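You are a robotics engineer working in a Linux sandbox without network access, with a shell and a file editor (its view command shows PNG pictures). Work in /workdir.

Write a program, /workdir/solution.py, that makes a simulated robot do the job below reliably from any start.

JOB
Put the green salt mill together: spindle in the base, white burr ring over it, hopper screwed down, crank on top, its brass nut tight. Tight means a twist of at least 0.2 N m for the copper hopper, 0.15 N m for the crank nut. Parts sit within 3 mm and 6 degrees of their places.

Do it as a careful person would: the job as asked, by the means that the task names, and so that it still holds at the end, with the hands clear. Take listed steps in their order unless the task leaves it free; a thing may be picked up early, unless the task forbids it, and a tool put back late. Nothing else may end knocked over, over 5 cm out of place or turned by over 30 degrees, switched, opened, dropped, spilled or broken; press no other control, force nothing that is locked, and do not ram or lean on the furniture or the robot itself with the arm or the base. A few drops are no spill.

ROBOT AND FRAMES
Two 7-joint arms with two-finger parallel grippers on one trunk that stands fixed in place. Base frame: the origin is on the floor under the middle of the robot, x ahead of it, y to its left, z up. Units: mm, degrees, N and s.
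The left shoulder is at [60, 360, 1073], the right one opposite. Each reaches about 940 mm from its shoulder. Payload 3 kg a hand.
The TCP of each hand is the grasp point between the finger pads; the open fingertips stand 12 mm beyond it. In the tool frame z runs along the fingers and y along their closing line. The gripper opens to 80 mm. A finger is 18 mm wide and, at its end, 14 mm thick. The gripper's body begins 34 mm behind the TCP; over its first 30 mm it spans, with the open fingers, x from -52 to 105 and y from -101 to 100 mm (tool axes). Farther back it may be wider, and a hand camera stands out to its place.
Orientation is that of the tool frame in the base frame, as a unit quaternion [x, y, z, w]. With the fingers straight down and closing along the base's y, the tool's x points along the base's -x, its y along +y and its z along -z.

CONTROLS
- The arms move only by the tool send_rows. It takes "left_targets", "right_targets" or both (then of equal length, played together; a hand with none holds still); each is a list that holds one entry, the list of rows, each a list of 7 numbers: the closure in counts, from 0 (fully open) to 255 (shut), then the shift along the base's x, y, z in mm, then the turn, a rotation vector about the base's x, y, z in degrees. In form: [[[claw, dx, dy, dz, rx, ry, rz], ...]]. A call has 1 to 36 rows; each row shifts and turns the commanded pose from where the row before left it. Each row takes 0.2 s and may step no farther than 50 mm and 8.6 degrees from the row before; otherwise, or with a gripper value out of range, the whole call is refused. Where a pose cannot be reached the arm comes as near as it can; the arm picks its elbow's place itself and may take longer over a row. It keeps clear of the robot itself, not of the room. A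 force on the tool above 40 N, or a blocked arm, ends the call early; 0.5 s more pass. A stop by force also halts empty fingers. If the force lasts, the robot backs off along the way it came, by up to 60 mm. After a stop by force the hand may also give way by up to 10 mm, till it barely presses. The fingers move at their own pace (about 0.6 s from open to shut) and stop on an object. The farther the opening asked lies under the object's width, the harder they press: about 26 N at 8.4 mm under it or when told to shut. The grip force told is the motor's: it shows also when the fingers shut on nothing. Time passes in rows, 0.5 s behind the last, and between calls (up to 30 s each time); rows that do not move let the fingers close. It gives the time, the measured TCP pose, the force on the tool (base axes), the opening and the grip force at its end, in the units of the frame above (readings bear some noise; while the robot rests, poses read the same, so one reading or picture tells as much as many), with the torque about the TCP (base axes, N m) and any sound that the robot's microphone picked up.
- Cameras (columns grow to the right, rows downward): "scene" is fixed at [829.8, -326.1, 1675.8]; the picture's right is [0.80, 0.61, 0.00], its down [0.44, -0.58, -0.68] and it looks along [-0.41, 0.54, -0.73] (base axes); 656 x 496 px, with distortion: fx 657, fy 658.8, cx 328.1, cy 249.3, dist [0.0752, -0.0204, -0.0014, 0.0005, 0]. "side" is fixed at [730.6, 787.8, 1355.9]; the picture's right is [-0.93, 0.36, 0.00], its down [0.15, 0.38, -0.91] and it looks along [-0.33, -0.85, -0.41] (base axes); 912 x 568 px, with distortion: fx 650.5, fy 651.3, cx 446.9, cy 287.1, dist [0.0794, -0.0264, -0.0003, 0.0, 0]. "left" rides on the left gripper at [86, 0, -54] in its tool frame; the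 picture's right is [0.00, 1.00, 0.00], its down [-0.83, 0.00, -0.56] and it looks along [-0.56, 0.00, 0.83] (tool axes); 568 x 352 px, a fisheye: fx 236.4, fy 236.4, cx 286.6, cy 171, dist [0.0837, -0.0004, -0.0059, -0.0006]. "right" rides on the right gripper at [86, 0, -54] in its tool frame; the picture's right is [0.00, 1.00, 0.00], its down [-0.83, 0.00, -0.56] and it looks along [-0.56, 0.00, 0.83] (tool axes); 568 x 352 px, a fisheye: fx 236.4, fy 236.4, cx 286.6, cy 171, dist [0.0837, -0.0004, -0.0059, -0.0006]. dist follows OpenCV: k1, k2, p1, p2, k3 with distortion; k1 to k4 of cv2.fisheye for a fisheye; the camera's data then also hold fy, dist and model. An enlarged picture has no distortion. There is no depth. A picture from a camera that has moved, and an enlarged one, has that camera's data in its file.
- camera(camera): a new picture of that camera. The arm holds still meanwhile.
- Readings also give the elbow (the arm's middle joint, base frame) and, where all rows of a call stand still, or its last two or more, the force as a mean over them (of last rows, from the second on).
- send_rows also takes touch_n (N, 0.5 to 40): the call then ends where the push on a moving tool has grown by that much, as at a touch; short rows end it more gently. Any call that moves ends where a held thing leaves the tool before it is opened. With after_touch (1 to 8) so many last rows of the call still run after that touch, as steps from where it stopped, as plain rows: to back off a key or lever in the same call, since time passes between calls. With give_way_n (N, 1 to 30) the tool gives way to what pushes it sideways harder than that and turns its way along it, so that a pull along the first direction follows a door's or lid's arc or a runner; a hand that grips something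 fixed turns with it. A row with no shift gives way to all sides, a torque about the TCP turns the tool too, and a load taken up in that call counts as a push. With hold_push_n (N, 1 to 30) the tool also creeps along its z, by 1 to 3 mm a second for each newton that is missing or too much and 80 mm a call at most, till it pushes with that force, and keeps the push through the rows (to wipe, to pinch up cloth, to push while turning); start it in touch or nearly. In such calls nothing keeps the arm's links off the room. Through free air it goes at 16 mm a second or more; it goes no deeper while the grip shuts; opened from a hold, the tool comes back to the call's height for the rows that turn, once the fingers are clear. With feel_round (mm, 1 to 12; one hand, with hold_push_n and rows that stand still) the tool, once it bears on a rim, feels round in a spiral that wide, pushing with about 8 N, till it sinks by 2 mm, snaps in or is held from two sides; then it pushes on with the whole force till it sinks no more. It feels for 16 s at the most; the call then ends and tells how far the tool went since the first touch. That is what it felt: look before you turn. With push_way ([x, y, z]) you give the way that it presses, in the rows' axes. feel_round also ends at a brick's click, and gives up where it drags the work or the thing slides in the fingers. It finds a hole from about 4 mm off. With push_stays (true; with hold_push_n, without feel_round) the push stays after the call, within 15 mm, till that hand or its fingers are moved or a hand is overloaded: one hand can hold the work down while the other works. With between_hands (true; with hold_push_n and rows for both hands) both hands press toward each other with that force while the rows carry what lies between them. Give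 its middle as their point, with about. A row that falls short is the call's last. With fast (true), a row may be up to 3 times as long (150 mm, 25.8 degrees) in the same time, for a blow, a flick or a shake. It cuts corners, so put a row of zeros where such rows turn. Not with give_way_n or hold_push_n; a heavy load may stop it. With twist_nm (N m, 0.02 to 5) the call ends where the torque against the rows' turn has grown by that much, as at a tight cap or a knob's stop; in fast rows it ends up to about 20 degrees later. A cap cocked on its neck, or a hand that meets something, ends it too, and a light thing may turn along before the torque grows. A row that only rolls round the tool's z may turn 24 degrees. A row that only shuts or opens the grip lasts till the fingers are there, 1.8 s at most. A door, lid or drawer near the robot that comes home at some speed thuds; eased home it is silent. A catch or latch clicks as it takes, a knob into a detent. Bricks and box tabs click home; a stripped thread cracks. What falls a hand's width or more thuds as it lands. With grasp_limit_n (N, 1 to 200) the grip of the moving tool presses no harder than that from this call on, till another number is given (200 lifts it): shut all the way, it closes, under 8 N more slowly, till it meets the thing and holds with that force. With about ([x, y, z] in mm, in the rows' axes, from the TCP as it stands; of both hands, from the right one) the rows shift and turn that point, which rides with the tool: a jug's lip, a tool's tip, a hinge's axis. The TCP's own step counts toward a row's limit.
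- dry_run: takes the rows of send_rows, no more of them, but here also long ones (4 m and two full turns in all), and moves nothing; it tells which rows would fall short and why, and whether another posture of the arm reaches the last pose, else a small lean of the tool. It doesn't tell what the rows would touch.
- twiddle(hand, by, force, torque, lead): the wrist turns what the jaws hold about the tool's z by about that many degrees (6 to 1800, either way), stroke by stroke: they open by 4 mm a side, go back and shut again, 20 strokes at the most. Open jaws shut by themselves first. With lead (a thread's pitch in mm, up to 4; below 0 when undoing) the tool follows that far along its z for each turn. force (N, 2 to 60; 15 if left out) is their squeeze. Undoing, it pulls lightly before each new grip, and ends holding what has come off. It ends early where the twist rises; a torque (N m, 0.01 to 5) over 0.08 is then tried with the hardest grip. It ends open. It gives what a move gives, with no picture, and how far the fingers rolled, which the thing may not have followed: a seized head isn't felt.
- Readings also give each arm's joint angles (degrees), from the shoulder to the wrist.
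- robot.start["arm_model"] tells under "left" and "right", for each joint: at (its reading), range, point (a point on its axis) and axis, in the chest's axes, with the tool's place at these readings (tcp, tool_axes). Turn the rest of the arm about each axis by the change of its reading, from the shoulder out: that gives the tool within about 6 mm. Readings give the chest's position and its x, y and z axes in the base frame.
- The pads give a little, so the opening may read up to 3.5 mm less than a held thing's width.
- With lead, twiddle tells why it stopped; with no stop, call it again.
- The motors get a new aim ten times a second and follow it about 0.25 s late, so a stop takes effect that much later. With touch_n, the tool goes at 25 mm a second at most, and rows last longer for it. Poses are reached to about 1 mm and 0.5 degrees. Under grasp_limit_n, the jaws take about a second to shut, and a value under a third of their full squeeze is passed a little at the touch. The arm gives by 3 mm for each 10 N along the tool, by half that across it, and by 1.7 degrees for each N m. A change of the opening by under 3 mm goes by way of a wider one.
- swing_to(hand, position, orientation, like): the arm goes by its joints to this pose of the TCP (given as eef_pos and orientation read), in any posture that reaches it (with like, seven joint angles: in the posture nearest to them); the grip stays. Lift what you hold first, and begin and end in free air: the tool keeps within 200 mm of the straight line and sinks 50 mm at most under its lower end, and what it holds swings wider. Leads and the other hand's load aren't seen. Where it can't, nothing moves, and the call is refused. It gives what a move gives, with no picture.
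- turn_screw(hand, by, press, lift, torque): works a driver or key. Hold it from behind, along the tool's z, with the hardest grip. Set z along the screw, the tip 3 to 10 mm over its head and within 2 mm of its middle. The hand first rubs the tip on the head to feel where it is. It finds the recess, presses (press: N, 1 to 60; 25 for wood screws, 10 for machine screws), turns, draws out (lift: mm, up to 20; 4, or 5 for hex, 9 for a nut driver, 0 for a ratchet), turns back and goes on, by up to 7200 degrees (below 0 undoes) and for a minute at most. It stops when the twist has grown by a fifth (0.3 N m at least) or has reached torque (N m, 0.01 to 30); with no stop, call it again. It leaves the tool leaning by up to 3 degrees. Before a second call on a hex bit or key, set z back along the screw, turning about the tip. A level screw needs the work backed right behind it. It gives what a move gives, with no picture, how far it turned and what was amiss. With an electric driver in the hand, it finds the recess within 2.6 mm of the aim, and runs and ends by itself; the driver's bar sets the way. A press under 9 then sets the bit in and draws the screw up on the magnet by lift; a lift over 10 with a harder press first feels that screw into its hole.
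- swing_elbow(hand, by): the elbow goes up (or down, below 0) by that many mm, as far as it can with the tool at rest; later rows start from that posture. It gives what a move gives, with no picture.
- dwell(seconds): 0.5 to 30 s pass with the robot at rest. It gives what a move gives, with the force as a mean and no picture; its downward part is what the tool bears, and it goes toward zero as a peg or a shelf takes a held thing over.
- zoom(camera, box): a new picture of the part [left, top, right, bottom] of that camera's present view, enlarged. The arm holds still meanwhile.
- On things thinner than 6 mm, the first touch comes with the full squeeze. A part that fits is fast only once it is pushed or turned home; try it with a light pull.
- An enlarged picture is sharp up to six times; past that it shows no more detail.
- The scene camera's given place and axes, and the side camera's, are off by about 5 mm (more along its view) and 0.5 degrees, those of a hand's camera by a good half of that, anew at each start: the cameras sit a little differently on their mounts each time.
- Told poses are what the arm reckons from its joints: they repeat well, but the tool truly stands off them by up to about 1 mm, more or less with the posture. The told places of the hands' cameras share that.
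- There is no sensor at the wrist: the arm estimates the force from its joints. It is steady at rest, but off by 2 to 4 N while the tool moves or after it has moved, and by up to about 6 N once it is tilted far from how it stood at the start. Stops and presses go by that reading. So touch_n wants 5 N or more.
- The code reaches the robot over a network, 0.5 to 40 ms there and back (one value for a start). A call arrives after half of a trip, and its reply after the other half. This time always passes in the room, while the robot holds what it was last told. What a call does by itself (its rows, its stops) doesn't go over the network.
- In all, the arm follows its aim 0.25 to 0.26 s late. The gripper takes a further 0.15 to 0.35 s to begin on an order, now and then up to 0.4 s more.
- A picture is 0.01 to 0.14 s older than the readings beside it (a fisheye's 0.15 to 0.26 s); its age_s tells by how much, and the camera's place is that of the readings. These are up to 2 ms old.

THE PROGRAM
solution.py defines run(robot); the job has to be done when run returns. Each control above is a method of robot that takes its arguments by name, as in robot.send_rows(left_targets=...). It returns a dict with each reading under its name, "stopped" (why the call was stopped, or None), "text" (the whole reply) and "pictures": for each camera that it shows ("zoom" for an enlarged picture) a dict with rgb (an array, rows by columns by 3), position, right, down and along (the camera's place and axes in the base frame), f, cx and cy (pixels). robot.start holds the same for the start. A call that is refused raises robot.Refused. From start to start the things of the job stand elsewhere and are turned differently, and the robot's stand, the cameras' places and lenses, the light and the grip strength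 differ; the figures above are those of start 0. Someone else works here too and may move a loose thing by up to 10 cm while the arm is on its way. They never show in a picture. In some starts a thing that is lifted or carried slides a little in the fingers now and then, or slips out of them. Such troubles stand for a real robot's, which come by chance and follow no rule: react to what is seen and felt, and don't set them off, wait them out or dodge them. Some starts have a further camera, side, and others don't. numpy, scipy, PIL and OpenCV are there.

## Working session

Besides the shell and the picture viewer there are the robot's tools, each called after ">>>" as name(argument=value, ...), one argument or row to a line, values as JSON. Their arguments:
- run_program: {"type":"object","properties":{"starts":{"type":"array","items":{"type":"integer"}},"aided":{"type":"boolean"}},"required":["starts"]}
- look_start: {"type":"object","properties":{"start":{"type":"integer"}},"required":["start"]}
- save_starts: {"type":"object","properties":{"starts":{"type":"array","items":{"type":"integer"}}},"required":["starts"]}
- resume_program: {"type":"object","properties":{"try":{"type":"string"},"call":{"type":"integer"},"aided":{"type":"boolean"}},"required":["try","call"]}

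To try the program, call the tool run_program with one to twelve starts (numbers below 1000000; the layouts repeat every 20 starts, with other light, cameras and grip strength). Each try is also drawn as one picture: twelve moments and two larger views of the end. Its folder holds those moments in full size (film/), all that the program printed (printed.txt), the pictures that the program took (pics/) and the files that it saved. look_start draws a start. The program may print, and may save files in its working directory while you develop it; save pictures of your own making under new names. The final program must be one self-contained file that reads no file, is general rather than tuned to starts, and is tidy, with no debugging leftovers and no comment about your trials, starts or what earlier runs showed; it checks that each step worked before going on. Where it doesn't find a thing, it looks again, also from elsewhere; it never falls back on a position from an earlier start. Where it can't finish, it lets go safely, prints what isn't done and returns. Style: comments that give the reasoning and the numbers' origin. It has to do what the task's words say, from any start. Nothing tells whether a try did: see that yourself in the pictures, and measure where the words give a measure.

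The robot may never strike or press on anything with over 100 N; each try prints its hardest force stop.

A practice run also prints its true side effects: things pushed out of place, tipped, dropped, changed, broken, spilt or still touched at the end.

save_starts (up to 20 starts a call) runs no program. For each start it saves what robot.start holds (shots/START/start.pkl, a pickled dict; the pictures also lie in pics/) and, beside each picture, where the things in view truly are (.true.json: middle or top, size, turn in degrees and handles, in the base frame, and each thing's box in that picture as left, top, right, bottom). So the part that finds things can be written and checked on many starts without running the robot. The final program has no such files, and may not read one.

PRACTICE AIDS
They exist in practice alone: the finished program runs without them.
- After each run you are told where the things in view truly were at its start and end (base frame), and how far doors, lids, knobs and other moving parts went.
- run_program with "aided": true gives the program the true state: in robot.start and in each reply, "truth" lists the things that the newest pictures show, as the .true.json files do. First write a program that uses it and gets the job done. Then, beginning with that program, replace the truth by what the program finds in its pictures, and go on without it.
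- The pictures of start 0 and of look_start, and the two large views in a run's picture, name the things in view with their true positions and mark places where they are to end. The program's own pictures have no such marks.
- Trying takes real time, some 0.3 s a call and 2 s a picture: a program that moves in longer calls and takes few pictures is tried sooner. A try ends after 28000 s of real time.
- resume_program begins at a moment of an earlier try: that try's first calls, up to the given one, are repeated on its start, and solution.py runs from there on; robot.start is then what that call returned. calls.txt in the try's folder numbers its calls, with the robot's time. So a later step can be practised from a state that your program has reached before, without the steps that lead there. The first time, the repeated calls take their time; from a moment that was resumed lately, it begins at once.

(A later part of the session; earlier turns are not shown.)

View /workdir/v/a.png

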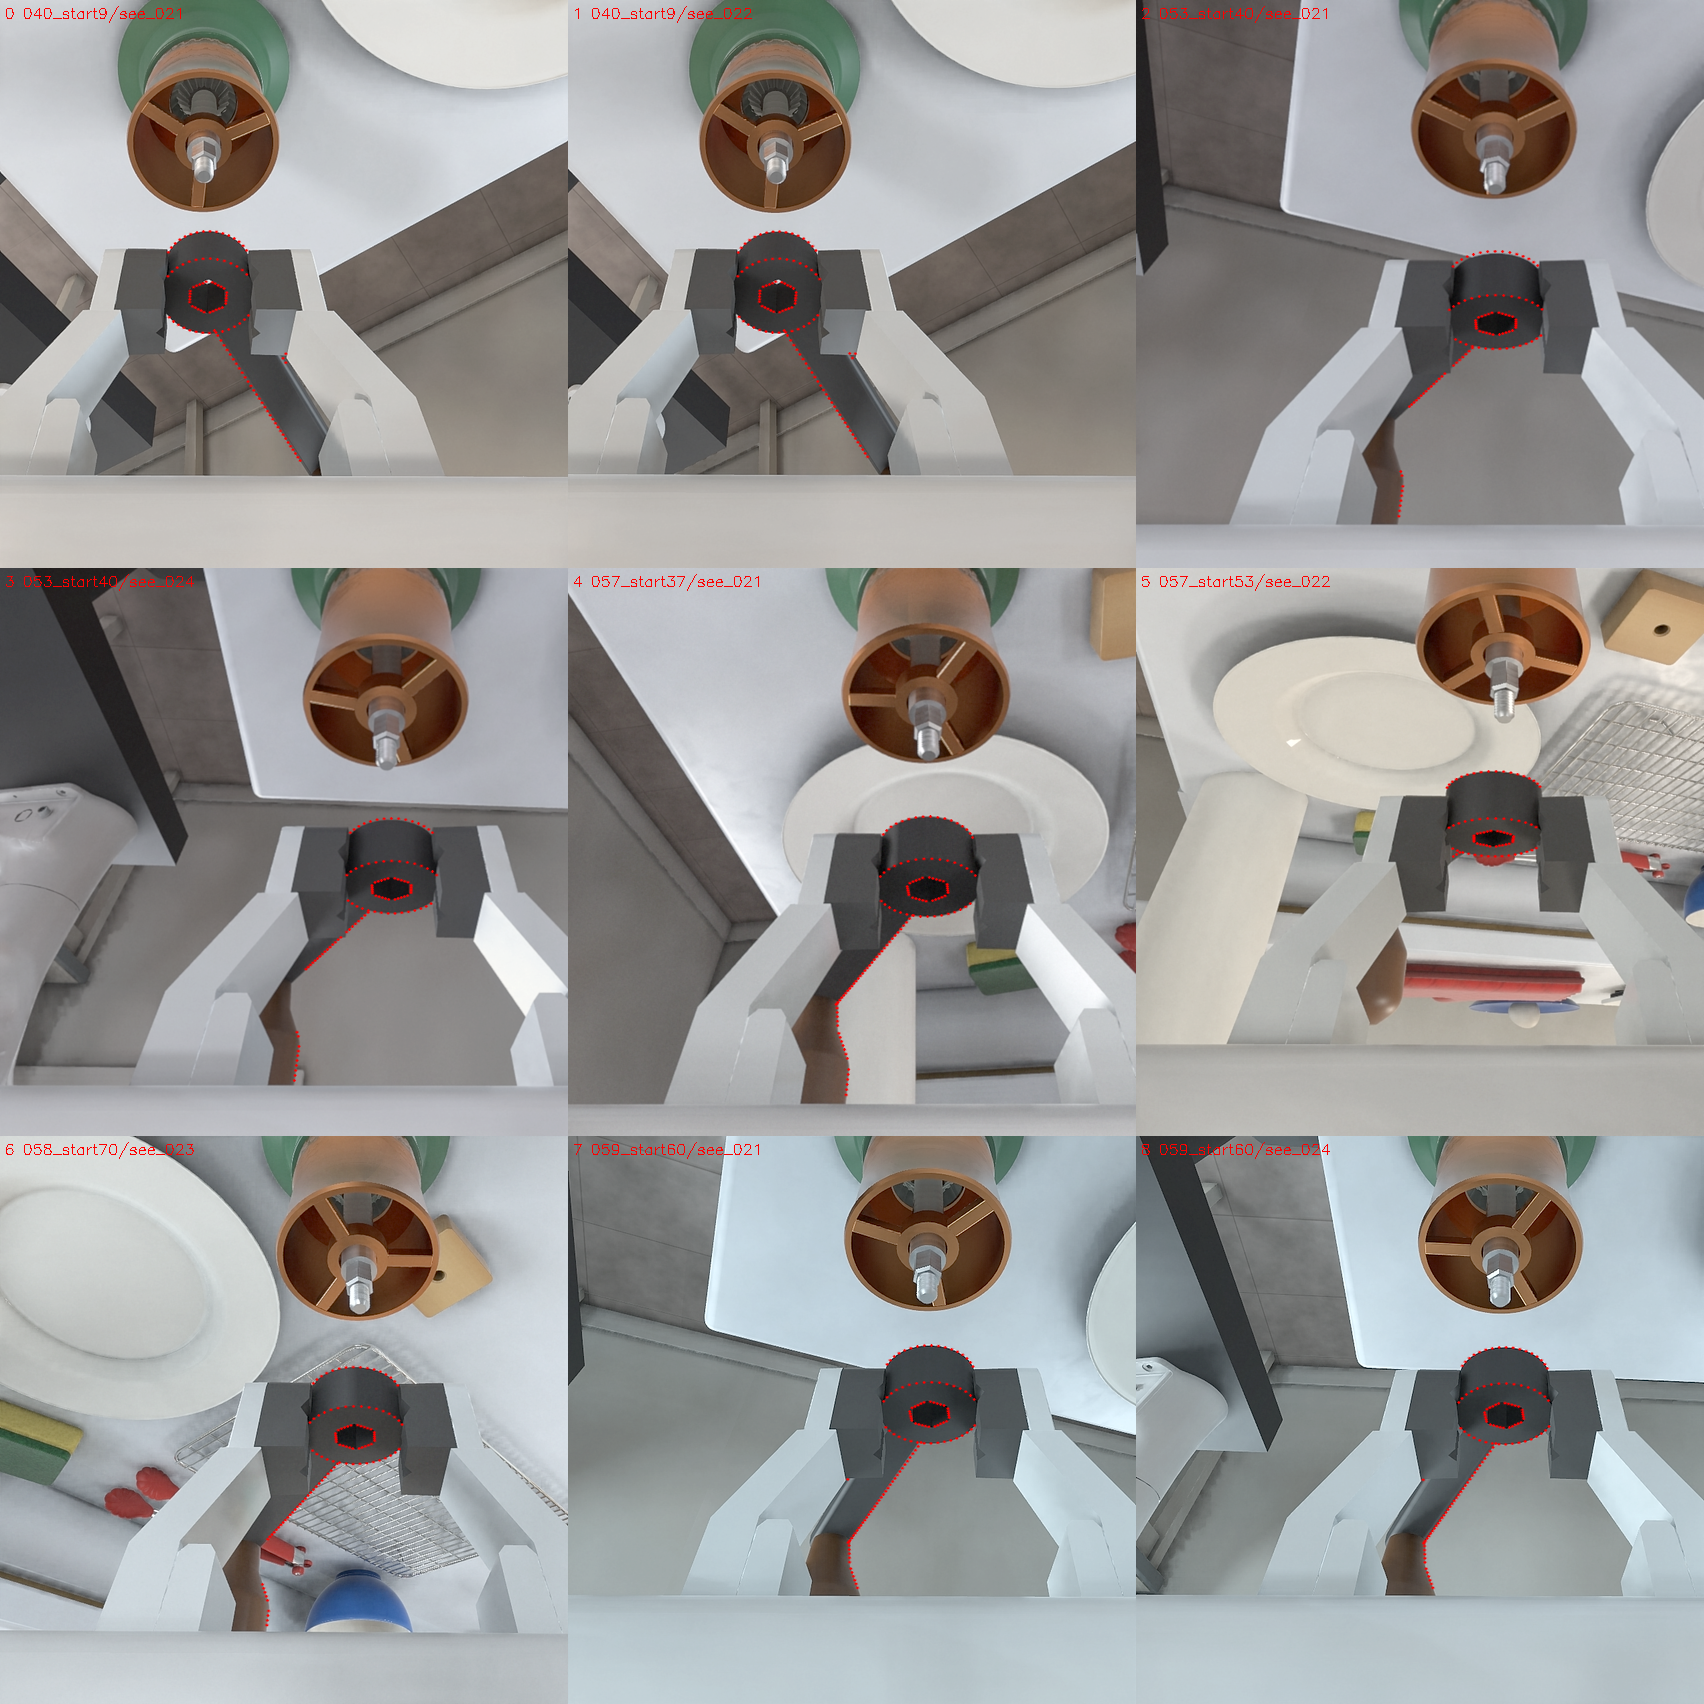

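```bash
cd /workdir && wc -l src/*.py && cat src/6_job.py
```

```text
   17 src/0_head.py
  202 src/1_geometry.py
  153 src/2_shapes.py
  294 src/3_vision.py
  280 src/4_arm.py
  182 src/5_table.py
  776 src/6_job.py
 1904 total
# ---------------------------------------------------------------------------
# The job
# ---------------------------------------------------------------------------

ATTEMPTS = 12
CLEARANCE = 30      # under a carried part, which may slide by half of that in the fingers
HOVER = 230         # TCP over the table when the hand is empty; the finished mill is 179 tall
# Where a part is tried, in its play: ahead, which is along the camera's view, and aside.
PROBES = ((0, 0), (1, 0), (-1, 0), (0, 1), (0, -1), (2, 0), (-2, 0))
# Where the hand looks from: x, y from the mill and the hand's yaw.
LOOKOUTS = ((-150, 0, 0), (0, 130, 0), (0, -130, 0), (-200, 200, 0), (-200, -200, 0),
            (60, 0, 0), (0, 200, -90), (0, -200, 90))


class Job:
    def __init__(self, robot):
        self.robot = robot
        readings = dict(robot.start)
        self.arms = [Arm(robot, name, readings) for name in ("left", "right")]
        self.table = Table()
        self.active = None      # the arm that is out over the table
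        self.done = []

    # ----- getting about -----

    def other(self, arm):
        return self.arms[arm is self.arms[0]]

    def stretch(self, arm, *points):
        return max(apart(arm.shoulder, point) for point in points)

    def safe_height(self, arm, *poses):
        """The TCP's height at which the hand and its load pass over all parts."""
        points = corners(BODY + fingers(80))
        if arm.part:
            points = np.vstack([points, arm.held(arm.part.shape.cloud)])
        hang = max(-(points @ pose.R[2]).min() for pose in poses)
        # While a tilted hand turns, the ends of its palm dip.
        dip = 100 * np.sin(np.radians(max(angle_between(pose.axis, -EZ) for pose in poses))) - 20
        height = self.table.cloud()[:, 2].max(initial=self.table.level + hopper.height) + CLEARANCE
        height += max(hang, dip)
        return height if arm.part else max(height, self.table.level + HOVER)

    def rise(self, arm, height=None):
        height = height or self.safe_height(arm, arm.aim)
        if arm.aim.p[2] < height - 2:
            arm.go(raised(arm.aim, height), step=5 if arm.part else 18)

    def park(self, arm):
        goal = Pose((*PARK * (1, arm.side), self.table.level + 310), DOWN)
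        if distance(arm.aim, goal) > 20:
            self.rise(arm)
            arm.go(goal)

    def take_turn(self, arm):
        if arm is not self.active:
            self.park(self.other(arm))
            self.active = arm

    def travel(self, arm, goal):
        """Up, across and gently down to the goal."""
        if apart(arm.aim.p, goal.p) > 10 or turn_between(arm.aim, goal) > 8:
            height = self.safe_height(arm, arm.aim, goal)
            self.rise(arm, height)
            arm.go(raised(goal, height), step=20 if arm.part else 35)
        if goal.p[2] > arm.aim.p[2] + 10:
            arm.go(goal, step=18)
        arm.creep(goal)

    # ----- finding things -----

    def missing(self):
        table = self.table
        at_hand = [*table.places, *table.riders, *self.done, *(arm.part for arm in self.arms)]
        return [part for part in (table.mill, hopper, block, crank, ring, spindle, nut)
                if part not in at_hand]

    def find_base(self):
        """The table's height is unknown so far, so the arms look from as high as they start."""
        table = self.table
        views = [View(picture) for picture in self.robot.start["pictures"].values()]
        for view in sorted(views, key=lambda view: view.model != "fisheye"):
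            if table.middle is None:
                table.spot_base(view)
        for arm, x in itertools.product(self.arms, (550, 700, 400)):
            if table.middle is None:
                arm.go(Pose((x, 190 * arm.side, 1280), DOWN))
                arm.rest()
                for camera in (arm.name, "scene"):
                    table.spot_base(View(self.robot.camera(camera=camera)["pictures"][camera]))
        if table.middle is None:
            raise Trouble("the base is nowhere to be seen")

    def find_level(self):
        """The base's size, seen from close by, tells the table's height."""
        table = self.table
        for arm in filter(None, itertools.starmap(self.go_to_lookout, LOOKOUTS)):
            view = arm.look(table.middle + EZ * 30, 90)
            freedoms = [Freedom(table.middle - view.camera.p, 35)] + shifts(22, 22)
            pose, score = table.fit(table.mill, Pose(table.middle), view, freedoms, 2.5)
            if score > table.mill.sure:
                table.note(table.mill, pose)
                return
            # Someone may have moved it meanwhile.
            table.spot_base(arm.look(table.middle, 220))
        raise Trouble("the base cannot be made out from close by")

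    def go_to_lookout(self, x, y, yaw):
        goal = Pose(self.table.middle + (x, y, 340), facing(yaw))
        for arm in sorted(self.arms, key=lambda arm: (not arm.part, self.stretch(arm, goal.p))):
            if np.isfinite(arm.effort(goal)):
                self.take_turn(arm)
                if arm.can_reach(goal):
                    self.travel(arm, goal)
                    return arm
        return None

    def search(self, arm, views):
        """Look in the views for all that is missing: standing first, then fallen over."""
        table = self.table
        for view in views if not arm.part else ():
            table.chart(view)
        for fallen in (False, True):
            for part in self.missing():
                tilts = part.fallen if fallen else (0,)
                for score, pose in table.candidates(part, views, tilts)[:3]:
                    if score < 0.8 or fallen:
                        view = arm.look(pose(part.middle), part.radius + 45)
                        pose, score = table.identify(part, pose, view)
                    if score > part.sure:
                        table.note(part, pose)
                        break

    def survey(self, needed):
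        """Go from lookout to lookout until no part of the mill is missing."""
        for lookout in LOOKOUTS:
            arm = {*self.missing()} - {block} and self.go_to_lookout(*lookout)
            if arm:
                views = [arm.zoom(arm.fisheye.centre + (shift, -10), 100) for shift in (-72, 72)]
                self.search(arm, views)
        for part in (self.table.mill, needed):
            if part in self.missing():
                raise Lost(f"the {part.name} is nowhere to be seen")

    def look_round(self, arm, point):
        """Bring all within 170 mm up to date: someone may have moved things meanwhile."""
        view = arm.look(point, 170)
        self.table.review(view)
        self.search(arm, [view])
        return view

    # ----- picking up -----

    def grasps(self, part, pose):
        """Poses of the hand round the part, each with a cost for being unusual."""
        ways = [(yaw, 0) for yaw in range(0, 360, 15)]
        if abs(pose.axis[2]) < 0.9:
            # Beside a tall thing the long palm may only find room askew; the pads then turn a
            # slender part straight, whereas a squat one could end up between them end to end.
            skews = (0, -25, 25, -50, 50) if part is spindle else (0, -15, 15)
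            ways = [(bearing(pose.axis) + back + skew, abs(skew) / 2) for back in (0, 180)
                    for skew in skews]
        grips = [grip if pose.axis[2] > -0.5 else part.height - grip for grip in part.grips]
        holds = [(EZ * grip, yaw, cost + 1.5 * rank)
                 for rank, grip in enumerate(grips) for yaw, cost in ways]
        if part is crank:
            # By its knob it is only stood up or taken to a better place.
            holds = [((KNOB_X, 0, 29), yaw, cost) for yaw, cost in ways]
        if part is crank and pose.axis[2] > 0.9:
            # With its arm away from the camera, the camera sees the mill past it.
            holds += [(EZ * part.grips[0], bearing(pose.R[:, 0]) + off, cost) for off, cost in
                      ((0, 0), (20, 7), (-20, 7), (180, 15), (160, 22), (200, 22))]
        tilts = (0, -15, 15, -30, 27, -42, -50)
        if part is ring:
            # Only a hand tilted by 42 degrees passes the spindle and takes the ring right down.
            # If it lies, the camera must look into it: only the bore tells its ends apart.
            tilts = (-42, 0, -20, 20) if abs(pose.axis[2]) > 0.9 else (0, -15, 15, 27)
        tips, floor = corners(fingers(part.width)), pose(part.shape.cloud)[:, 2].min()
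        for (grip, yaw, cost), tilt in itertools.product(holds, tilts):
            hand = Pose(pose(grip), facing(yaw, tilt)) @ Pose(-EZ * PAD_MIDDLE)
            yield hand.shifted(EZ * max(0, floor + 1.6 - hand(tips)[:, 2].min())), cost

    def plan_grasp(self, part, view=None):
        """The arm and pose with most room round the hand; if possible, one that suits the mill."""
        table = self.table
        pose, others = table.pose_of(part), table.cloud(but=part)
        own, rough = pose(part.shape.cloud), view and table.unexplained(view)
        plans = []
        for hand, cost in self.grasps(part, pose):
            skew, gripped = skew_of(pose, hand), squared(pose, hand)
            opening, held = opening_for(part, skew), hand.inverse() @ gripped
            room = min(room_for(hand, opening, others), 2 * gap(BODY, [hand], own),
                       hand(corners(BODY))[:, 2].min() - table.level)
            if room < 2.5 or (abs(skew) > 20 and gap([part.box], [gripped], others) == 0):
                continue
            cost += 90 / room + angle_between(held.axis, -EZ) / 4
            cost += 70 * sum(apart(hand.p, bump.p) < 15 and abs(hand.R[:, 1] @ bump.R[:, 1]) > 0.85
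                             for bump in table.bumps)
            if view:
                cost += 60 * sum(table.clutter(view, rough, hand(points))
                                 for points in low_points(opening))
            if not self.landing(part, held, 0, table.mill_cloud(56, but=part)):
                cost += 80 + 2 * self.rest_for(part, held)[0]
            for arm in self.arms:
                effort = arm.effort(hand) + max(0, self.stretch(arm, table.middle) - 550) / 40
                if view:
                    effort += min(turn_between(arm.aim, hand) / 30, 1.5)
                if np.isfinite(effort):
                    plans.append((cost + effort + (arm is not self.active), arm, hand, held))
        reachable = []
        for cost, arm, hand, held in sorted(plans, key=lambda plan: plan[0])[:60]:
            if len(reachable) > 12 or (reachable and cost > reachable[0][0] + 60):
                break
            self.take_turn(arm)
            if arm.can_reach(self.hover_for(hand), hand):
                if self.plan_placing(arm, part, held):
                    return arm, hand
                reachable.append((cost, arm, hand))
        if not reachable:
            table.places.pop(part, None)
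            raise Trouble(f"no hand gets at the {part.name}")
        self.take_turn(reachable[0][1])
        return reachable[0][1:]

    def hover_for(self, hand):
        """Above a grasp. A hand that points ahead would look past the part: it hangs straight."""
        hand = Pose((*hand.p[:2], self.table.level + HOVER), hand.R)
        return straightened(hand) if hand.R[2, 0] < 0 else hand

    def hover_over(self, part):
        """Come above the part, as often as it takes for the plan to suit what is seen there."""
        table = self.table
        for _ in range(4):
            self.survey(part)
            arm, hand = self.plan_grasp(part)
            arm.open_to(80)
            self.travel(arm, self.hover_for(hand))
            expected = table.places[part](part.middle)
            view = self.look_round(arm, expected)
            seen = part in table.places and table.mill in table.places
            if seen and apart(table.places[part](part.middle), expected) < 30:
                return self.plan_grasp(part, view)
        raise Trouble(f"the {part.name} is never where it was seen")

    def see_loose(self, arm, part):
        """The last look is from just above the part, where the camera is most exact."""
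        pose = self.table.places.pop(part)
        view = arm.look(pose(part.middle), part.radius + 8)
        pose, score = self.table.locate(part, pose, view, 6, rise=1.5)
        if 180 in part.fallen:
            other_way, other_score = self.table.locate(part, part.reversed(pose), view, 3, rise=1)
            if other_score > max(score, part.sure):
                self.table.places[part] = other_way
                raise Trouble(f"the {part.name} rests the other way round")
        if score < part.sure - 0.1:
            self.table.bumps.append(arm.pose)
            raise Trouble(f"the {part.name} is no longer there")
        self.table.places[part] = pose
        return pose

    def pick(self, part):
        arm, hand = self.hover_over(part)
        pose = self.table.places[part]
        self.travel(arm, raised(hand, pose(part.shape.cloud)[:, 2].max() + 35))
        self.take(arm, part, self.see_loose(arm, part) @ pose.inverse() @ hand)

    def take(self, arm, part, hand):
        pose = self.table.pose_of(part)
        arm.open_to(opening_for(part, skew_of(pose, hand)))
        above = raised(hand, pose(part.shape.cloud)[:, 2].max() + 18)
        arm.creep(above)
        arm.settle_at(above)
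        # The fingertips end so close to the table that they must arrive very slowly.
        for goal, step in (hand.shifted(EZ * 3), 4), (hand, 1):
            if arm.feel_to(goal, force=7, step=step) > 3.5:
                self.table.bumps.append(hand)
                raise Trouble(f"the hand stopped short of the {part.name}")
        arm.shut()
        self.table.places.pop(part, None)
        if not arm.grips(part):
            self.table.bumps.append(hand)
            raise Trouble(f"the fingers did not get hold of the {part.name}")
        self.table.riders.pop(part, None)
        arm.part, arm.held, arm.misses = part, arm.pose.inverse() @ squared(pose, arm.pose), 0
        arm.creep(arm.aim.shifted(EZ * 15))

    # ----- putting down -----

    def rest_for(self, part, held):
        """(cost, pose) of the best way to leave a held part on the table, as far as the hand tilts.

        That is upright, else on its side, and the spindle on its side rather than on its pin.
        The last few degrees it topples by itself, but past 110 degrees the nut falls on its head.
        """
        rests = [(np.inf, None)]
        for tilt in range(-60, 61):
            pose = self.table.dropped(part, Pose(R=facing(0, tilt) @ held.R))
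            hand = (pose @ held.inverse()).shifted(-EZ * self.table.level)
            if hand(corners(BODY))[:, 2].min() > 4 and hand(corners(fingers(0)))[:, 2].min() > -1:
< truncated lines 309-475 >
...))
            arm.settle_at(probe.shifted(entry))
            # Sliding down a chamfer can take more than the lightest touch.
            for force in (6, 12):
                arm.feel_to(probe.shifted(-EZ * (0 if part is ring else 4)), force, step=1.5)
                arm.rest()
                high = arm.pose.p[2] - goal.p[2]
                if high < 2.2:
                    arm.let_go()
                    self.table.riders[part] = Pose(EZ * part.lands, pose.R)
                    return
            entry = EZ * (high + 3)
            arm.creep(probe.shifted(entry))
        raise Trouble(f"the {part.name} caught {high:.0f} mm above its place")

    def put_down(self, arm):
        """Leave the held part on a bare spot with room round it, to take it anew or for good."""
        part, table = arm.part, self.table
        with contextlib.suppress(Trouble):
            self.see_held(arm)
        others, opening, bare = table.cloud(), opening_for(part), table.bare_room()
        rest = self.rest_for(part, arm.held)[1] or table.dropped(part, arm.pose @ arm.held)
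        rest = rest.shifted(-rest(part.middle) * (1, 1, 0))
        places = table.ground.reshape(*bare.shape, 3)[::5, ::5][bare[::5, ::5] > 20]
        plans = []
        for place, yaw in itertools.product(places, range(0, 360, 30)):
            pose = Pose(place * (1, 1, 0), turn(EZ * yaw)) @ rest
            hand = pose @ arm.held.inverse()
            # A part on its side may roll a little, so it needs bare table all round.
            under = np.vstack([pose(corners([part.box])), hand(corners(fingers(opening)[::2]))])
            margin = sample(bare, (under - table.ground[0])[None, :, :2] / 5).min()
            cost = arm.effort(hand) + apart(place, table.middle) / 60
            if margin > 5 and cost < 12:
                plans.append((cost + 150 / min(margin, 50), pose, hand))
        best = np.inf, None
        for cost, pose, hand in sorted(plans, key=lambda plan: plan[0])[:400]:
            room = min(gap([part.box], [pose], others), room_for(hand, opening, others))
            next_grasp, _ = next(self.grasps(part, pose))
            cost += 400 / (1 + min(room, room_for(next_grasp, opening, others)))
            if room > 5 and cost < best[0]:
                if arm.can_reach(raised(hand, self.safe_height(arm, arm.aim, hand)), hand):
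                    best = cost, hand
        hand = best[1]
        if not hand:
            raise Trouble(f"there is no place to put the {part.name} down")
        self.travel(arm, raised(hand, self.safe_height(arm, hand)))
        # It may hang lower than it did, so any touch near the table will do.
        if arm.feel_to(hand.shifted(-EZ * 10), force=8, step=3) > 35:
            table.bare &= np.linalg.norm((table.ground - hand.p)[:, :2], axis=1) > 40
            raise Trouble(f"the {part.name} met something on its way down")
        table.note(part, table.dropped(part, arm.pose @ arm.held))
        arm.let_go()

    # ----- checking and tightening -----

    def see_crank(self, arm):
        """How the crank is turned on the mill; under a loose nut it sags by up to 6 degrees."""
        table = self.table
        hub = table.pose_of(crank).p
        view = arm.look(hub + EZ * 15, 105)
        pose, _ = table.fit(crank, Pose(hub, turn(EY * 4)), view, [Freedom(EZ, 180, hub)], 2)
        freedoms = [Freedom(pose.R[:, 1], 6, hub), Freedom(EZ, 4, hub)] + shifts(0.6, 0.6, 1)
        pose, score = table.fit(crank, pose, view, freedoms, 1)
        table.riders[crank] = Pose(hub - table.middle, pose.R)
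        return score > crank.sure

    def see_rider(self, arm, part):
        """The pose, from the mill's middle, of a part on it (on the axis, else askew); or None."""
        table, shape, sure = self.table, part.shape, part.sure
        guess = Pose(table.middle + EZ * (part.seat + 5))
        if part is crank:
            # The dark hub hardly shows against the hopper's inside, but its arm vouches for it.
            sure -= 0.15 if self.see_crank(arm) else 0
            shape, guess.R = HUB, table.riders[crank].R
        middle = shape.cloud.mean(0)
        radius = np.linalg.norm(shape.cloud - middle, axis=1).max()
        view = arm.look(guess(middle), radius + 12)
        pose, score = table.fit(part, guess, view, shifts(1.5, 1.5, 8), 0.8, shape)
        if score < sure + 0.05:
            freedoms = [Freedom(way, 24, guess(middle)) for way in (EX, EY)] + shifts(4, 4, 12)
            step = max(radius / 11, 1.5)
            askew = table.fit(part, guess.shifted(EZ * 5), view, freedoms, step, shape)
            pose, score = plainest([(pose, score), askew])
        if score < sure:
            return None
        table.riders[part] = Pose(-table.middle) @ pose
        return table.riders[part]

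    def over_mill(self, turned):
        """Bring an empty hand above the mill, which it measures; returns that arm."""
        for _ in range(4):
            self.survey(self.table.mill)
            arm = self.active
            if not arm or self.stretch(arm, self.table.middle) > 780:
                arm = min(self.arms, key=lambda arm: self.stretch(arm, self.table.middle))
            self.take_turn(arm)
            easy = arm.easy_yaw(self.table.middle)
            yaw = np.clip(arm.yaw_of(arm.aim) + turned, easy - 130, easy + 130)
            self.travel(arm, Pose(self.table.middle + EZ * HOVER, facing(yaw)))
            if self.see_mill(arm):
                return arm
        raise Trouble("the mill is never where it was seen")

    def check_seat(self, part, highest):
        """Make sure that it is straight on the mill and no higher; returns the arm above it.

        The job allows 3 mm and 6 degrees; the crank sags that much until the nut is tight.
        """
        for turned in (0, 70, -140):
            arm = self.over_mill(turned)
            pose = self.see_rider(arm, part)
            if pose:
                break
        else:
            del self.table.riders[part]
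            raise Trouble(f"the {part.name} is not on the mill")
        off = np.linalg.norm(pose.p - EZ * np.clip(pose.p[2], part.seat, highest))
        lean = angle_between(pose.axis, EZ)
        if off > 3 or lean > (13 if part is crank else 6):
            # Once its thread has caught, it would take the whole mill along.
            if pose.p[2] > part.lands - 1.5:
                self.lift_off(part)
            raise Trouble(f"the {part.name} sat {off:.1f} mm and {lean:.0f} degrees off")
        return arm

    def lift_off(self, part):
        arm, hand = self.plan_grasp(part)
        self.travel(arm, raised(hand, self.table.level + HOVER))
        self.take(arm, part, hand)

    def screw_down(self, arm, part, grip, pitch, torque):
        """Turn the part until it stops on its seat; the TCP stays grip mm above its foot."""
        arm.open_to(opening_for(part))
        left = self.table.riders[part].p[2] - part.seat
        # The first stroke is of 180 degrees; begun here, it ends far from the last joint's stop.
        wound_back = facing(arm.easy_yaw(self.table.middle) + 100)
        for _ in range(6):
            hand = Pose(self.table.pose_of(part).p + EZ * grip, wound_back)
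            arm.creep(hand)
            arm.settle_at(hand)
            reply = arm.call("twiddle", hand=arm.name, by=1080, force=15, torque=torque, lead=pitch)
            arm.aim, arm.closure = arm.pose, closure_for(arm.width)
            if not self.see_rider(arm, part):
                raise Trouble(f"the {part.name} cannot be made out on the mill")
            before, left = left, self.table.riders[part].p[2] - part.seat
            # A whole call takes it down by 3 mm or more; its height is seen to about 1 mm.
            stuck = before - left < 1
            if left < 2.5 and (stuck or "stopped:" in reply["text"]):
                return
            if stuck:
                break
        raise Trouble(f"the {part.name} stays {left:.1f} mm above its seat")

    def roll_tight(self, arm, part, degrees, steps, gauge):
        """Turn on clockwise with the hardest grip; returns the twist, as that gauge reads it.

        The twist comes and goes as the pads slip, so the three highest readings count.
        """
        yaw = arm.easy_yaw(arm.aim.p) + degrees / 2 if degrees > 30 else arm.yaw_of(arm.aim)
        arm.go(Pose(arm.aim.p, facing(yaw)))
        arm.shut()
        if not arm.grips(part):
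            raise Trouble(f"the fingers did not get hold of the {part.name}")
        loaded, idle = [], []
        for turned in np.linspace(0, degrees, steps + 1)[1:]:
            arm.move(Pose(arm.aim.p, facing(yaw - turned)), turn_step=7)
            loaded.append(gauge())
        arm.open_to(opening_for(part))
        for _ in range(5):
            arm.call("dwell", seconds=1)
            idle.append(gauge())
        return np.mean(sorted(loaded)[-3:]) - np.mean(idle)

    def tighten_hopper(self):
        """The heavy base slips on the table only at 0.35 N m, which sets the torque."""
        arm = self.check_seat(hopper, hopper.lands + 1)
        # Gripping its top 15 mm keeps the palm off the spindle's tip.
        self.screw_down(arm, hopper, 70, 2.0, 0.3)
        # A new grip can turn it back by a few degrees; once tight, it only turns the base along.
        for _ in range(2):
            twist = self.roll_tight(arm, hopper, 15, 5, lambda: arm.torque[2])
            if twist > 0.25:
                break
        if twist < 0.2:
            raise Trouble(f"the hopper takes a twist of only {twist:.2f} N m")

    def block_crank(self, arm):
        """Hold level fingers in the knob's way, or spindle and crank would turn with the nut."""
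        middle = self.table.middle
        for off, opening in itertools.product((50, 40, 60, 30, 70), (0, 54)):
            # Straight from the shoulder the wrist would come too near it.
            way = bearing(arm.shoulder - middle) - arm.side * off
            stop = Pose(middle + 82 * heading(way) + EZ * 161, facing(way + 180, 90))
            way_in = [stop.shifted(out * heading(way)) for out in (0, 12, 24, 36, 48)]
            above = stop.shifted(80 * heading(way) + EZ * 75)
            room = gap(fingers(opening), way_in, self.table.cloud())
            if room > 5 and arm.can_reach(above, way_in[-1], stop):
                arm.open_to(opening)
                arm.go(above, way_in[-1], step=25)
                arm.creep(stop)
                arm.open_to(min(opening, 28))
                return heading(way - 90)
        raise Trouble(f"the {arm.name} hand cannot reach the crank's knob")

    def unblock_crank(self, arm):
        if abs(arm.aim.axis[2]) < 0.1 and not arm.part:
            arm.open_to(arm.width + 20 * (arm.width > 10))
            arm.go(arm.aim.shifted(-70 * arm.aim.axis), step=15)
            self.park(arm)

    def tighten_nut(self):
        arm = self.check_seat(nut, nut.lands + 1)
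        if not self.see_crank(arm):
            raise Trouble("the crank cannot be made out")
        helper = self.other(arm)
        push = self.block_crank(helper)
        self.screw_down(arm, nut, 14, 1.0, 0.25)
        # The nut tightens over a further third of a turn, until the pads slip at 0.2 N m or more.
        # The knob's push on the other hand tells that twist to 0.05 N m.
        for _ in range(3):
            twist = self.roll_tight(arm, nut, 240, 12, lambda: helper.force @ push * KNOB_X / 1000)
            if twist > 0.2:
                break
        if twist < 0.12:
            raise Trouble(f"the nut takes a twist of only {twist:.2f} N m")
        self.unblock_crank(helper)

    # ----- the whole -----

    def recover(self):
        """After trouble: find out what the hands still hold, and take them up out of the way."""
        for arm in self.arms:
            arm.rest()
            arm.aim = arm.pose
            if arm.has_dropped():
                if apart(arm.pose.p, self.table.middle) < 40:
                    self.table.riders[arm.part] = Pose(EZ * arm.part.lands)
                else:
                    self.table.places[arm.part] = self.table.dropped(arm.part, arm.pose @ arm.held)
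                arm.part = None
            self.unblock_crank(arm)
            if not arm.part and arm.closure == SHUT:
                arm.open_to(arm.width + 14)
        for arm in self.arms:
            try:
                self.rise(arm)
            except Trouble:
                if arm.has_dropped():
                    raise
                # A tilted hand may not get as high as one that hangs straight.
                arm.go(raised(straightened(arm.pose), self.table.level + HOVER), step=10)
            arm.unwind()

    def mount(self, part):
        attempts = ATTEMPTS
        while attempts > 0:
            try:
                if attempts < ATTEMPTS:
                    self.recover()
                if self.active.part and self.active.misses >= 3:
                    self.put_down(self.active)
                if part not in self.table.riders:
                    if not self.active.part:
                        self.pick(part)
                    self.insert(self.active)
                if part is hopper:
                    self.tighten_hopper()
                if part is nut:
                    self.tighten_nut()
                self.check_seat(part, part.seat)
                if part in (ring, hopper):
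                    self.table.fix(part)
                self.done.append(part)
                return
            except (Trouble, self.robot.Refused) as trouble:
                print(f"{part.name}: {trouble}")
                # A search from all lookouts is long; the one place that it leaves out is the mill.
                lost = isinstance(trouble, Lost)
                attempts -= ATTEMPTS // 2 if lost else 1
                if lost and part in self.missing():
                    self.table.riders[part] = Pose(EZ * part.lands)
        raise Trouble(f"the {part.name} could not be mounted")

    def withdraw(self):
        """Put down what is still held and take the hands clear."""
        for _ in range(3) if self.table.middle is not None else ():
            try:
                self.recover()
                for arm in sorted(self.arms, key=lambda arm: not arm.part):
                    if arm.part:
                        self.put_down(arm)
                    self.park(arm)
                return
            except (Trouble, self.robot.Refused) as trouble:
                print(f"While withdrawing: {trouble}")


def run(robot):
    job = Job(robot)
    try:
        job.find_base()
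        for arm in job.arms:
            arm.calibrate()
        job.find_level()
        for part in PARTS:
            job.mount(part)
        print("The mill is together.")
    except (Trouble, robot.Refused) as trouble:
        undone = ", ".join(part.name for part in PARTS if part not in job.done)
        print(f"Gave up: {trouble}. Not done: {undone}.")
    job.withdraw()
```

```bash
cd /workdir && sed -n 305,480p src/6_job.py
```

```text
    def landing(self, part, held, yaw, others):
        """The part's pose when it bears on the mill, and the room round the hand then; or None."""
        table = self.table
        pose = Pose(table.middle + EZ * part.lands, turn(EZ * yaw))
        hand = pose @ held.inverse()
        if apart(hand.p, pose.p) > 30 or not self.lookout_for(part, held, pose):
            return None
        if wrist_of(hand)[2] < table.level + 130:
            return None     # the wrist's housing stands out by about that much
        if part is hopper and held.axis[0] > 0.7:
            return None     # right under the camera, it would hide the mill
        if part is ring:
            # The fingers stop at the pocket's rim; by then the ring must be well inside it.
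            short = max(0, table.level + 69.5 - hand(corners(fingers(part.width)))[:, 2].min())
            pose, hand = pose.shifted(EZ * short), hand.shifted(EZ * short)
            if short > 10.5:
                return None
        room = min(gap(BODY, [hand.shifted(EZ * up) for up in range(0, 100, 20)], others),
                   hand(corners(BODY))[:, 2].min() - table.level - 20)
        return (pose, room) if room > 1.5 else None

    def plan_placing(self, arm, part, held):
        """How the part is best turned on the mill, given its pose in the hand."""
        plans, others = [], self.table.cloud(but=part)
        for yaw in range(0, 360, 15):
            hand = Pose(self.table.middle, turn(EZ * yaw)) @ held.inverse()
            roll = abs(arm.yaw_of(hand) - arm.easy_yaw(hand.p))
            # The crank turns by up to 30 degrees more to suit the hexagon.
            most = 120 if part is crank else 155
            landing = roll < most and self.landing(part, held, yaw, others)
            if landing:
                pose, room = landing
                stretch = self.stretch(arm, wrist_of(hand))
                cost = 30 / room + (roll / 70) ** 2 + max(0, stretch - 620) / 50
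                if part is crank and nut in self.table.places:
                    # The knob must not stand over the hand's way to the nut.
                    cost += max(0, 220 - apart(pose(EX * KNOB_X), self.table.places[nut].p)) / 10
                plans.append((cost, pose))
        for _, pose in sorted(plans, key=lambda plan: plan[0])[:10]:
            if arm.can_reach(self.lookout_for(part, held, pose), pose @ held.inverse()):
                return pose
        return None

    def lookout_for(self, part, held, pose):
        """The hand's pose with the part clear above the mill and the camera able to see both.

        The picture reaches 40 degrees up and down; a tilted hand backs off to keep the mill in it.
        """
        table = self.table
        hand = raised(pose, table.mill_cloud(95)[:, 2].max() + CLEARANCE) @ held.inverse()
        if part is crank and held.R[0, 0] > 0:
            # Its arm lies under the camera, which must look past it at the spindle.
            hand = hand @ Pose(EY * (25 if held.R[1, 0] > -0.15 else -25))
        target = table.middle + EZ * 0.7 * table.mill.height
        for back in range(45, 230, 4):
            lookout = hand.shifted(-back * hand.axis * (1, 1, 0))
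            camera = lookout @ self.arms[0].told_mount
            if angle_between(camera.axis, target - camera.p) < 36:
                return lookout
        return None

    def see_held(self, arm):
        """A part may have slid or turned between the pads."""
        part = arm.part
        view = arm.look((arm.pose @ arm.held)(part.middle), part.radius + 12)
        guess, closing, pads = view.tool @ arm.held, view.tool.R[:, 1], view.tool(EZ * PAD_MIDDLE)
        axes = np.c_[np.cross(closing, guess.axis), closing, guess.axis]
        view.blockers = view.hand[:1]

        def spin(pose, span):
            return [] if part.round else [Freedom(pose.axis, span, pose.p)]

        def slid(pitch, across, along, skew=0.7, droop=0):
            # Its weight can only draw it downward.
            pose = guess.turned(droop * np.sign(closing @ guess.R[:, 1]) * closing, pads)
            pose = pose.shifted(-0.6 * (along - 1) * guess.axis)
            freedoms = [Freedom(closing, pitch, pads), Freedom(axes[:, 0], skew, pads)]
            freedoms += shifts(across, 1, along, axes=axes)
            pose, _ = fit(part.shape, pose, view, spin(pose, 14) + freedoms, 1.0)
            freedoms = [Freedom(closing, min(pitch, 2), pads),
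                        Freedom(axes[:, 0], min(skew, 2), pads)]
            freedoms += spin(pose, 3) + shifts(0.6, 0.6, 0.6, axes=axes)
            return fit(part.shape, pose, view, freedoms, 0.7)

        reach = 5 if part is crank else min(0.6 * part.height, 18)
        pose, score = plainest([slid(8 if part is crank else 0.5, 0.6, 1), slid(20, 0.6, reach)])
        if score < part.sure + 0.1:
            # The pads do not always square a short part that they took askew, and the crank,
            # held at one end, can swing far down.
            far = slid(20, 5, reach, droop=38) if part is crank else slid(30, 8, reach)
            pose, score = plainest([(pose, score), slid(12, 2, 4, 15), far])
        if score < part.sure:
            raise Trouble(f"the {part.name} cannot be made out in the hand")
        arm.held = view.tool.inverse() @ pose

    def see_mill(self, arm):
        """Measure the mill from close by; returns whether it is there."""
        table, mill = self.table, self.table.mill
        view = arm.look(table.middle + EZ * mill.height * 0.7, 75)
        pose, score = table.locate(mill, table.places[mill], view, 6, rise=3)
        if score < mill.sure + 0.15:
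            pose, score = plainest([(pose, score), table.locate(mill, pose, view, 30, rise=1)])
        if score < mill.sure:
            del table.places[mill]
            self.look_round(arm, table.middle)
            return False
        table.note(mill, pose)
        return True

    def see_spindle_end(self, arm):
        guess = Pose(self.table.middle + EZ * spindle.seat)
        view = arm.look(guess(EZ * 106), 16)
        freedoms = [Freedom(EZ, 30, guess.p)] + shifts(2, 2, 0.5)
        pose, score = self.table.fit(spindle, guess, view, freedoms, 0.25, SPINDLE_END)
        if score < spindle.sure and arm.part is crank:
            raise Trouble("the spindle's hexagon cannot be made out")
        # Seen from the side, the thread's outline is ragged; for the nut the mill's axis will do.
        return guess if score < spindle.sure else pose

    def line_up(self, arm):
        """Bring the held part over the mill; returns the pose in which it will land."""
        part, table, pose = arm.part, self.table, None
        for _ in range(6):
            if table.mill not in table.places:
                self.survey(table.mill)
                self.take_turn(arm)
            pose = pose or self.plan_placing(arm, part, arm.held)
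            if not pose:
                arm.misses += 3
                raise Trouble(f"as it is held, the {part.name} cannot be brought to the mill")
            self.travel(arm, self.lookout_for(part, arm.held, pose))
            self.see_held(arm)
            yaw, shift = bearing(pose.R[:, 0]), 0
            there = self.see_mill(arm)
            if there and part in (crank, nut):
                end = self.see_spindle_end(arm)
                shift = end.p - EZ * spindle.seat - table.middle
                if part is crank:
                    yaw += wrap(bearing(end.R[:, 0]) - yaw, 60)
            landing = there and self.landing(part, arm.held, yaw, table.cloud())
            pose = landing and landing[0].shifted(shift)
            # A large correction would bring errors of the arm's own with it: look again from there.
            better = pose and self.lookout_for(part, arm.held, pose)
            if not better:
                pose = None
            elif distance(better, arm.pose) < 7 and turn_between(better, arm.pose) < 8:
                return pose
        raise Trouble(f"the {part.name} cannot be lined up with the mill")

    def insert(self, arm):
        part = arm.part
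        arm.misses += 1
        pose = self.line_up(arm)
        goal = pose @ arm.held.inverse()
        entry = EZ * (self.table.level + part.entry - pose.p[2])
        arm.creep(raised(goal.shifted(entry), arm.aim.p[2]))
        arm.creep(goal.shifted(entry))
        closing = goal.R[:, 1]
        for ahead, aside in PROBES:
            probe = goal.shifted(part.play * (ahead * np.cross(closing, EZ) + aside * closing))
            arm.creep(probe.shifted(entry))
            arm.settle_at(probe.shifted(entry))
            # Sliding down a chamfer can take more than the lightest touch.
            for force in (6, 12):
                arm.feel_to(probe.shifted(-EZ * (0 if part is ring else 4)), force, step=1.5)
                arm.rest()
                high = arm.pose.p[2] - goal.p[2]
                if high < 2.2:
                    arm.let_go()
                    self.table.riders[part] = Pose(EZ * part.lands, pose.R)
                    return
            entry = EZ * (high + 3)
            arm.creep(probe.shifted(entry))
        raise Trouble(f"the {part.name} caught {high:.0f} mm above its place")
```

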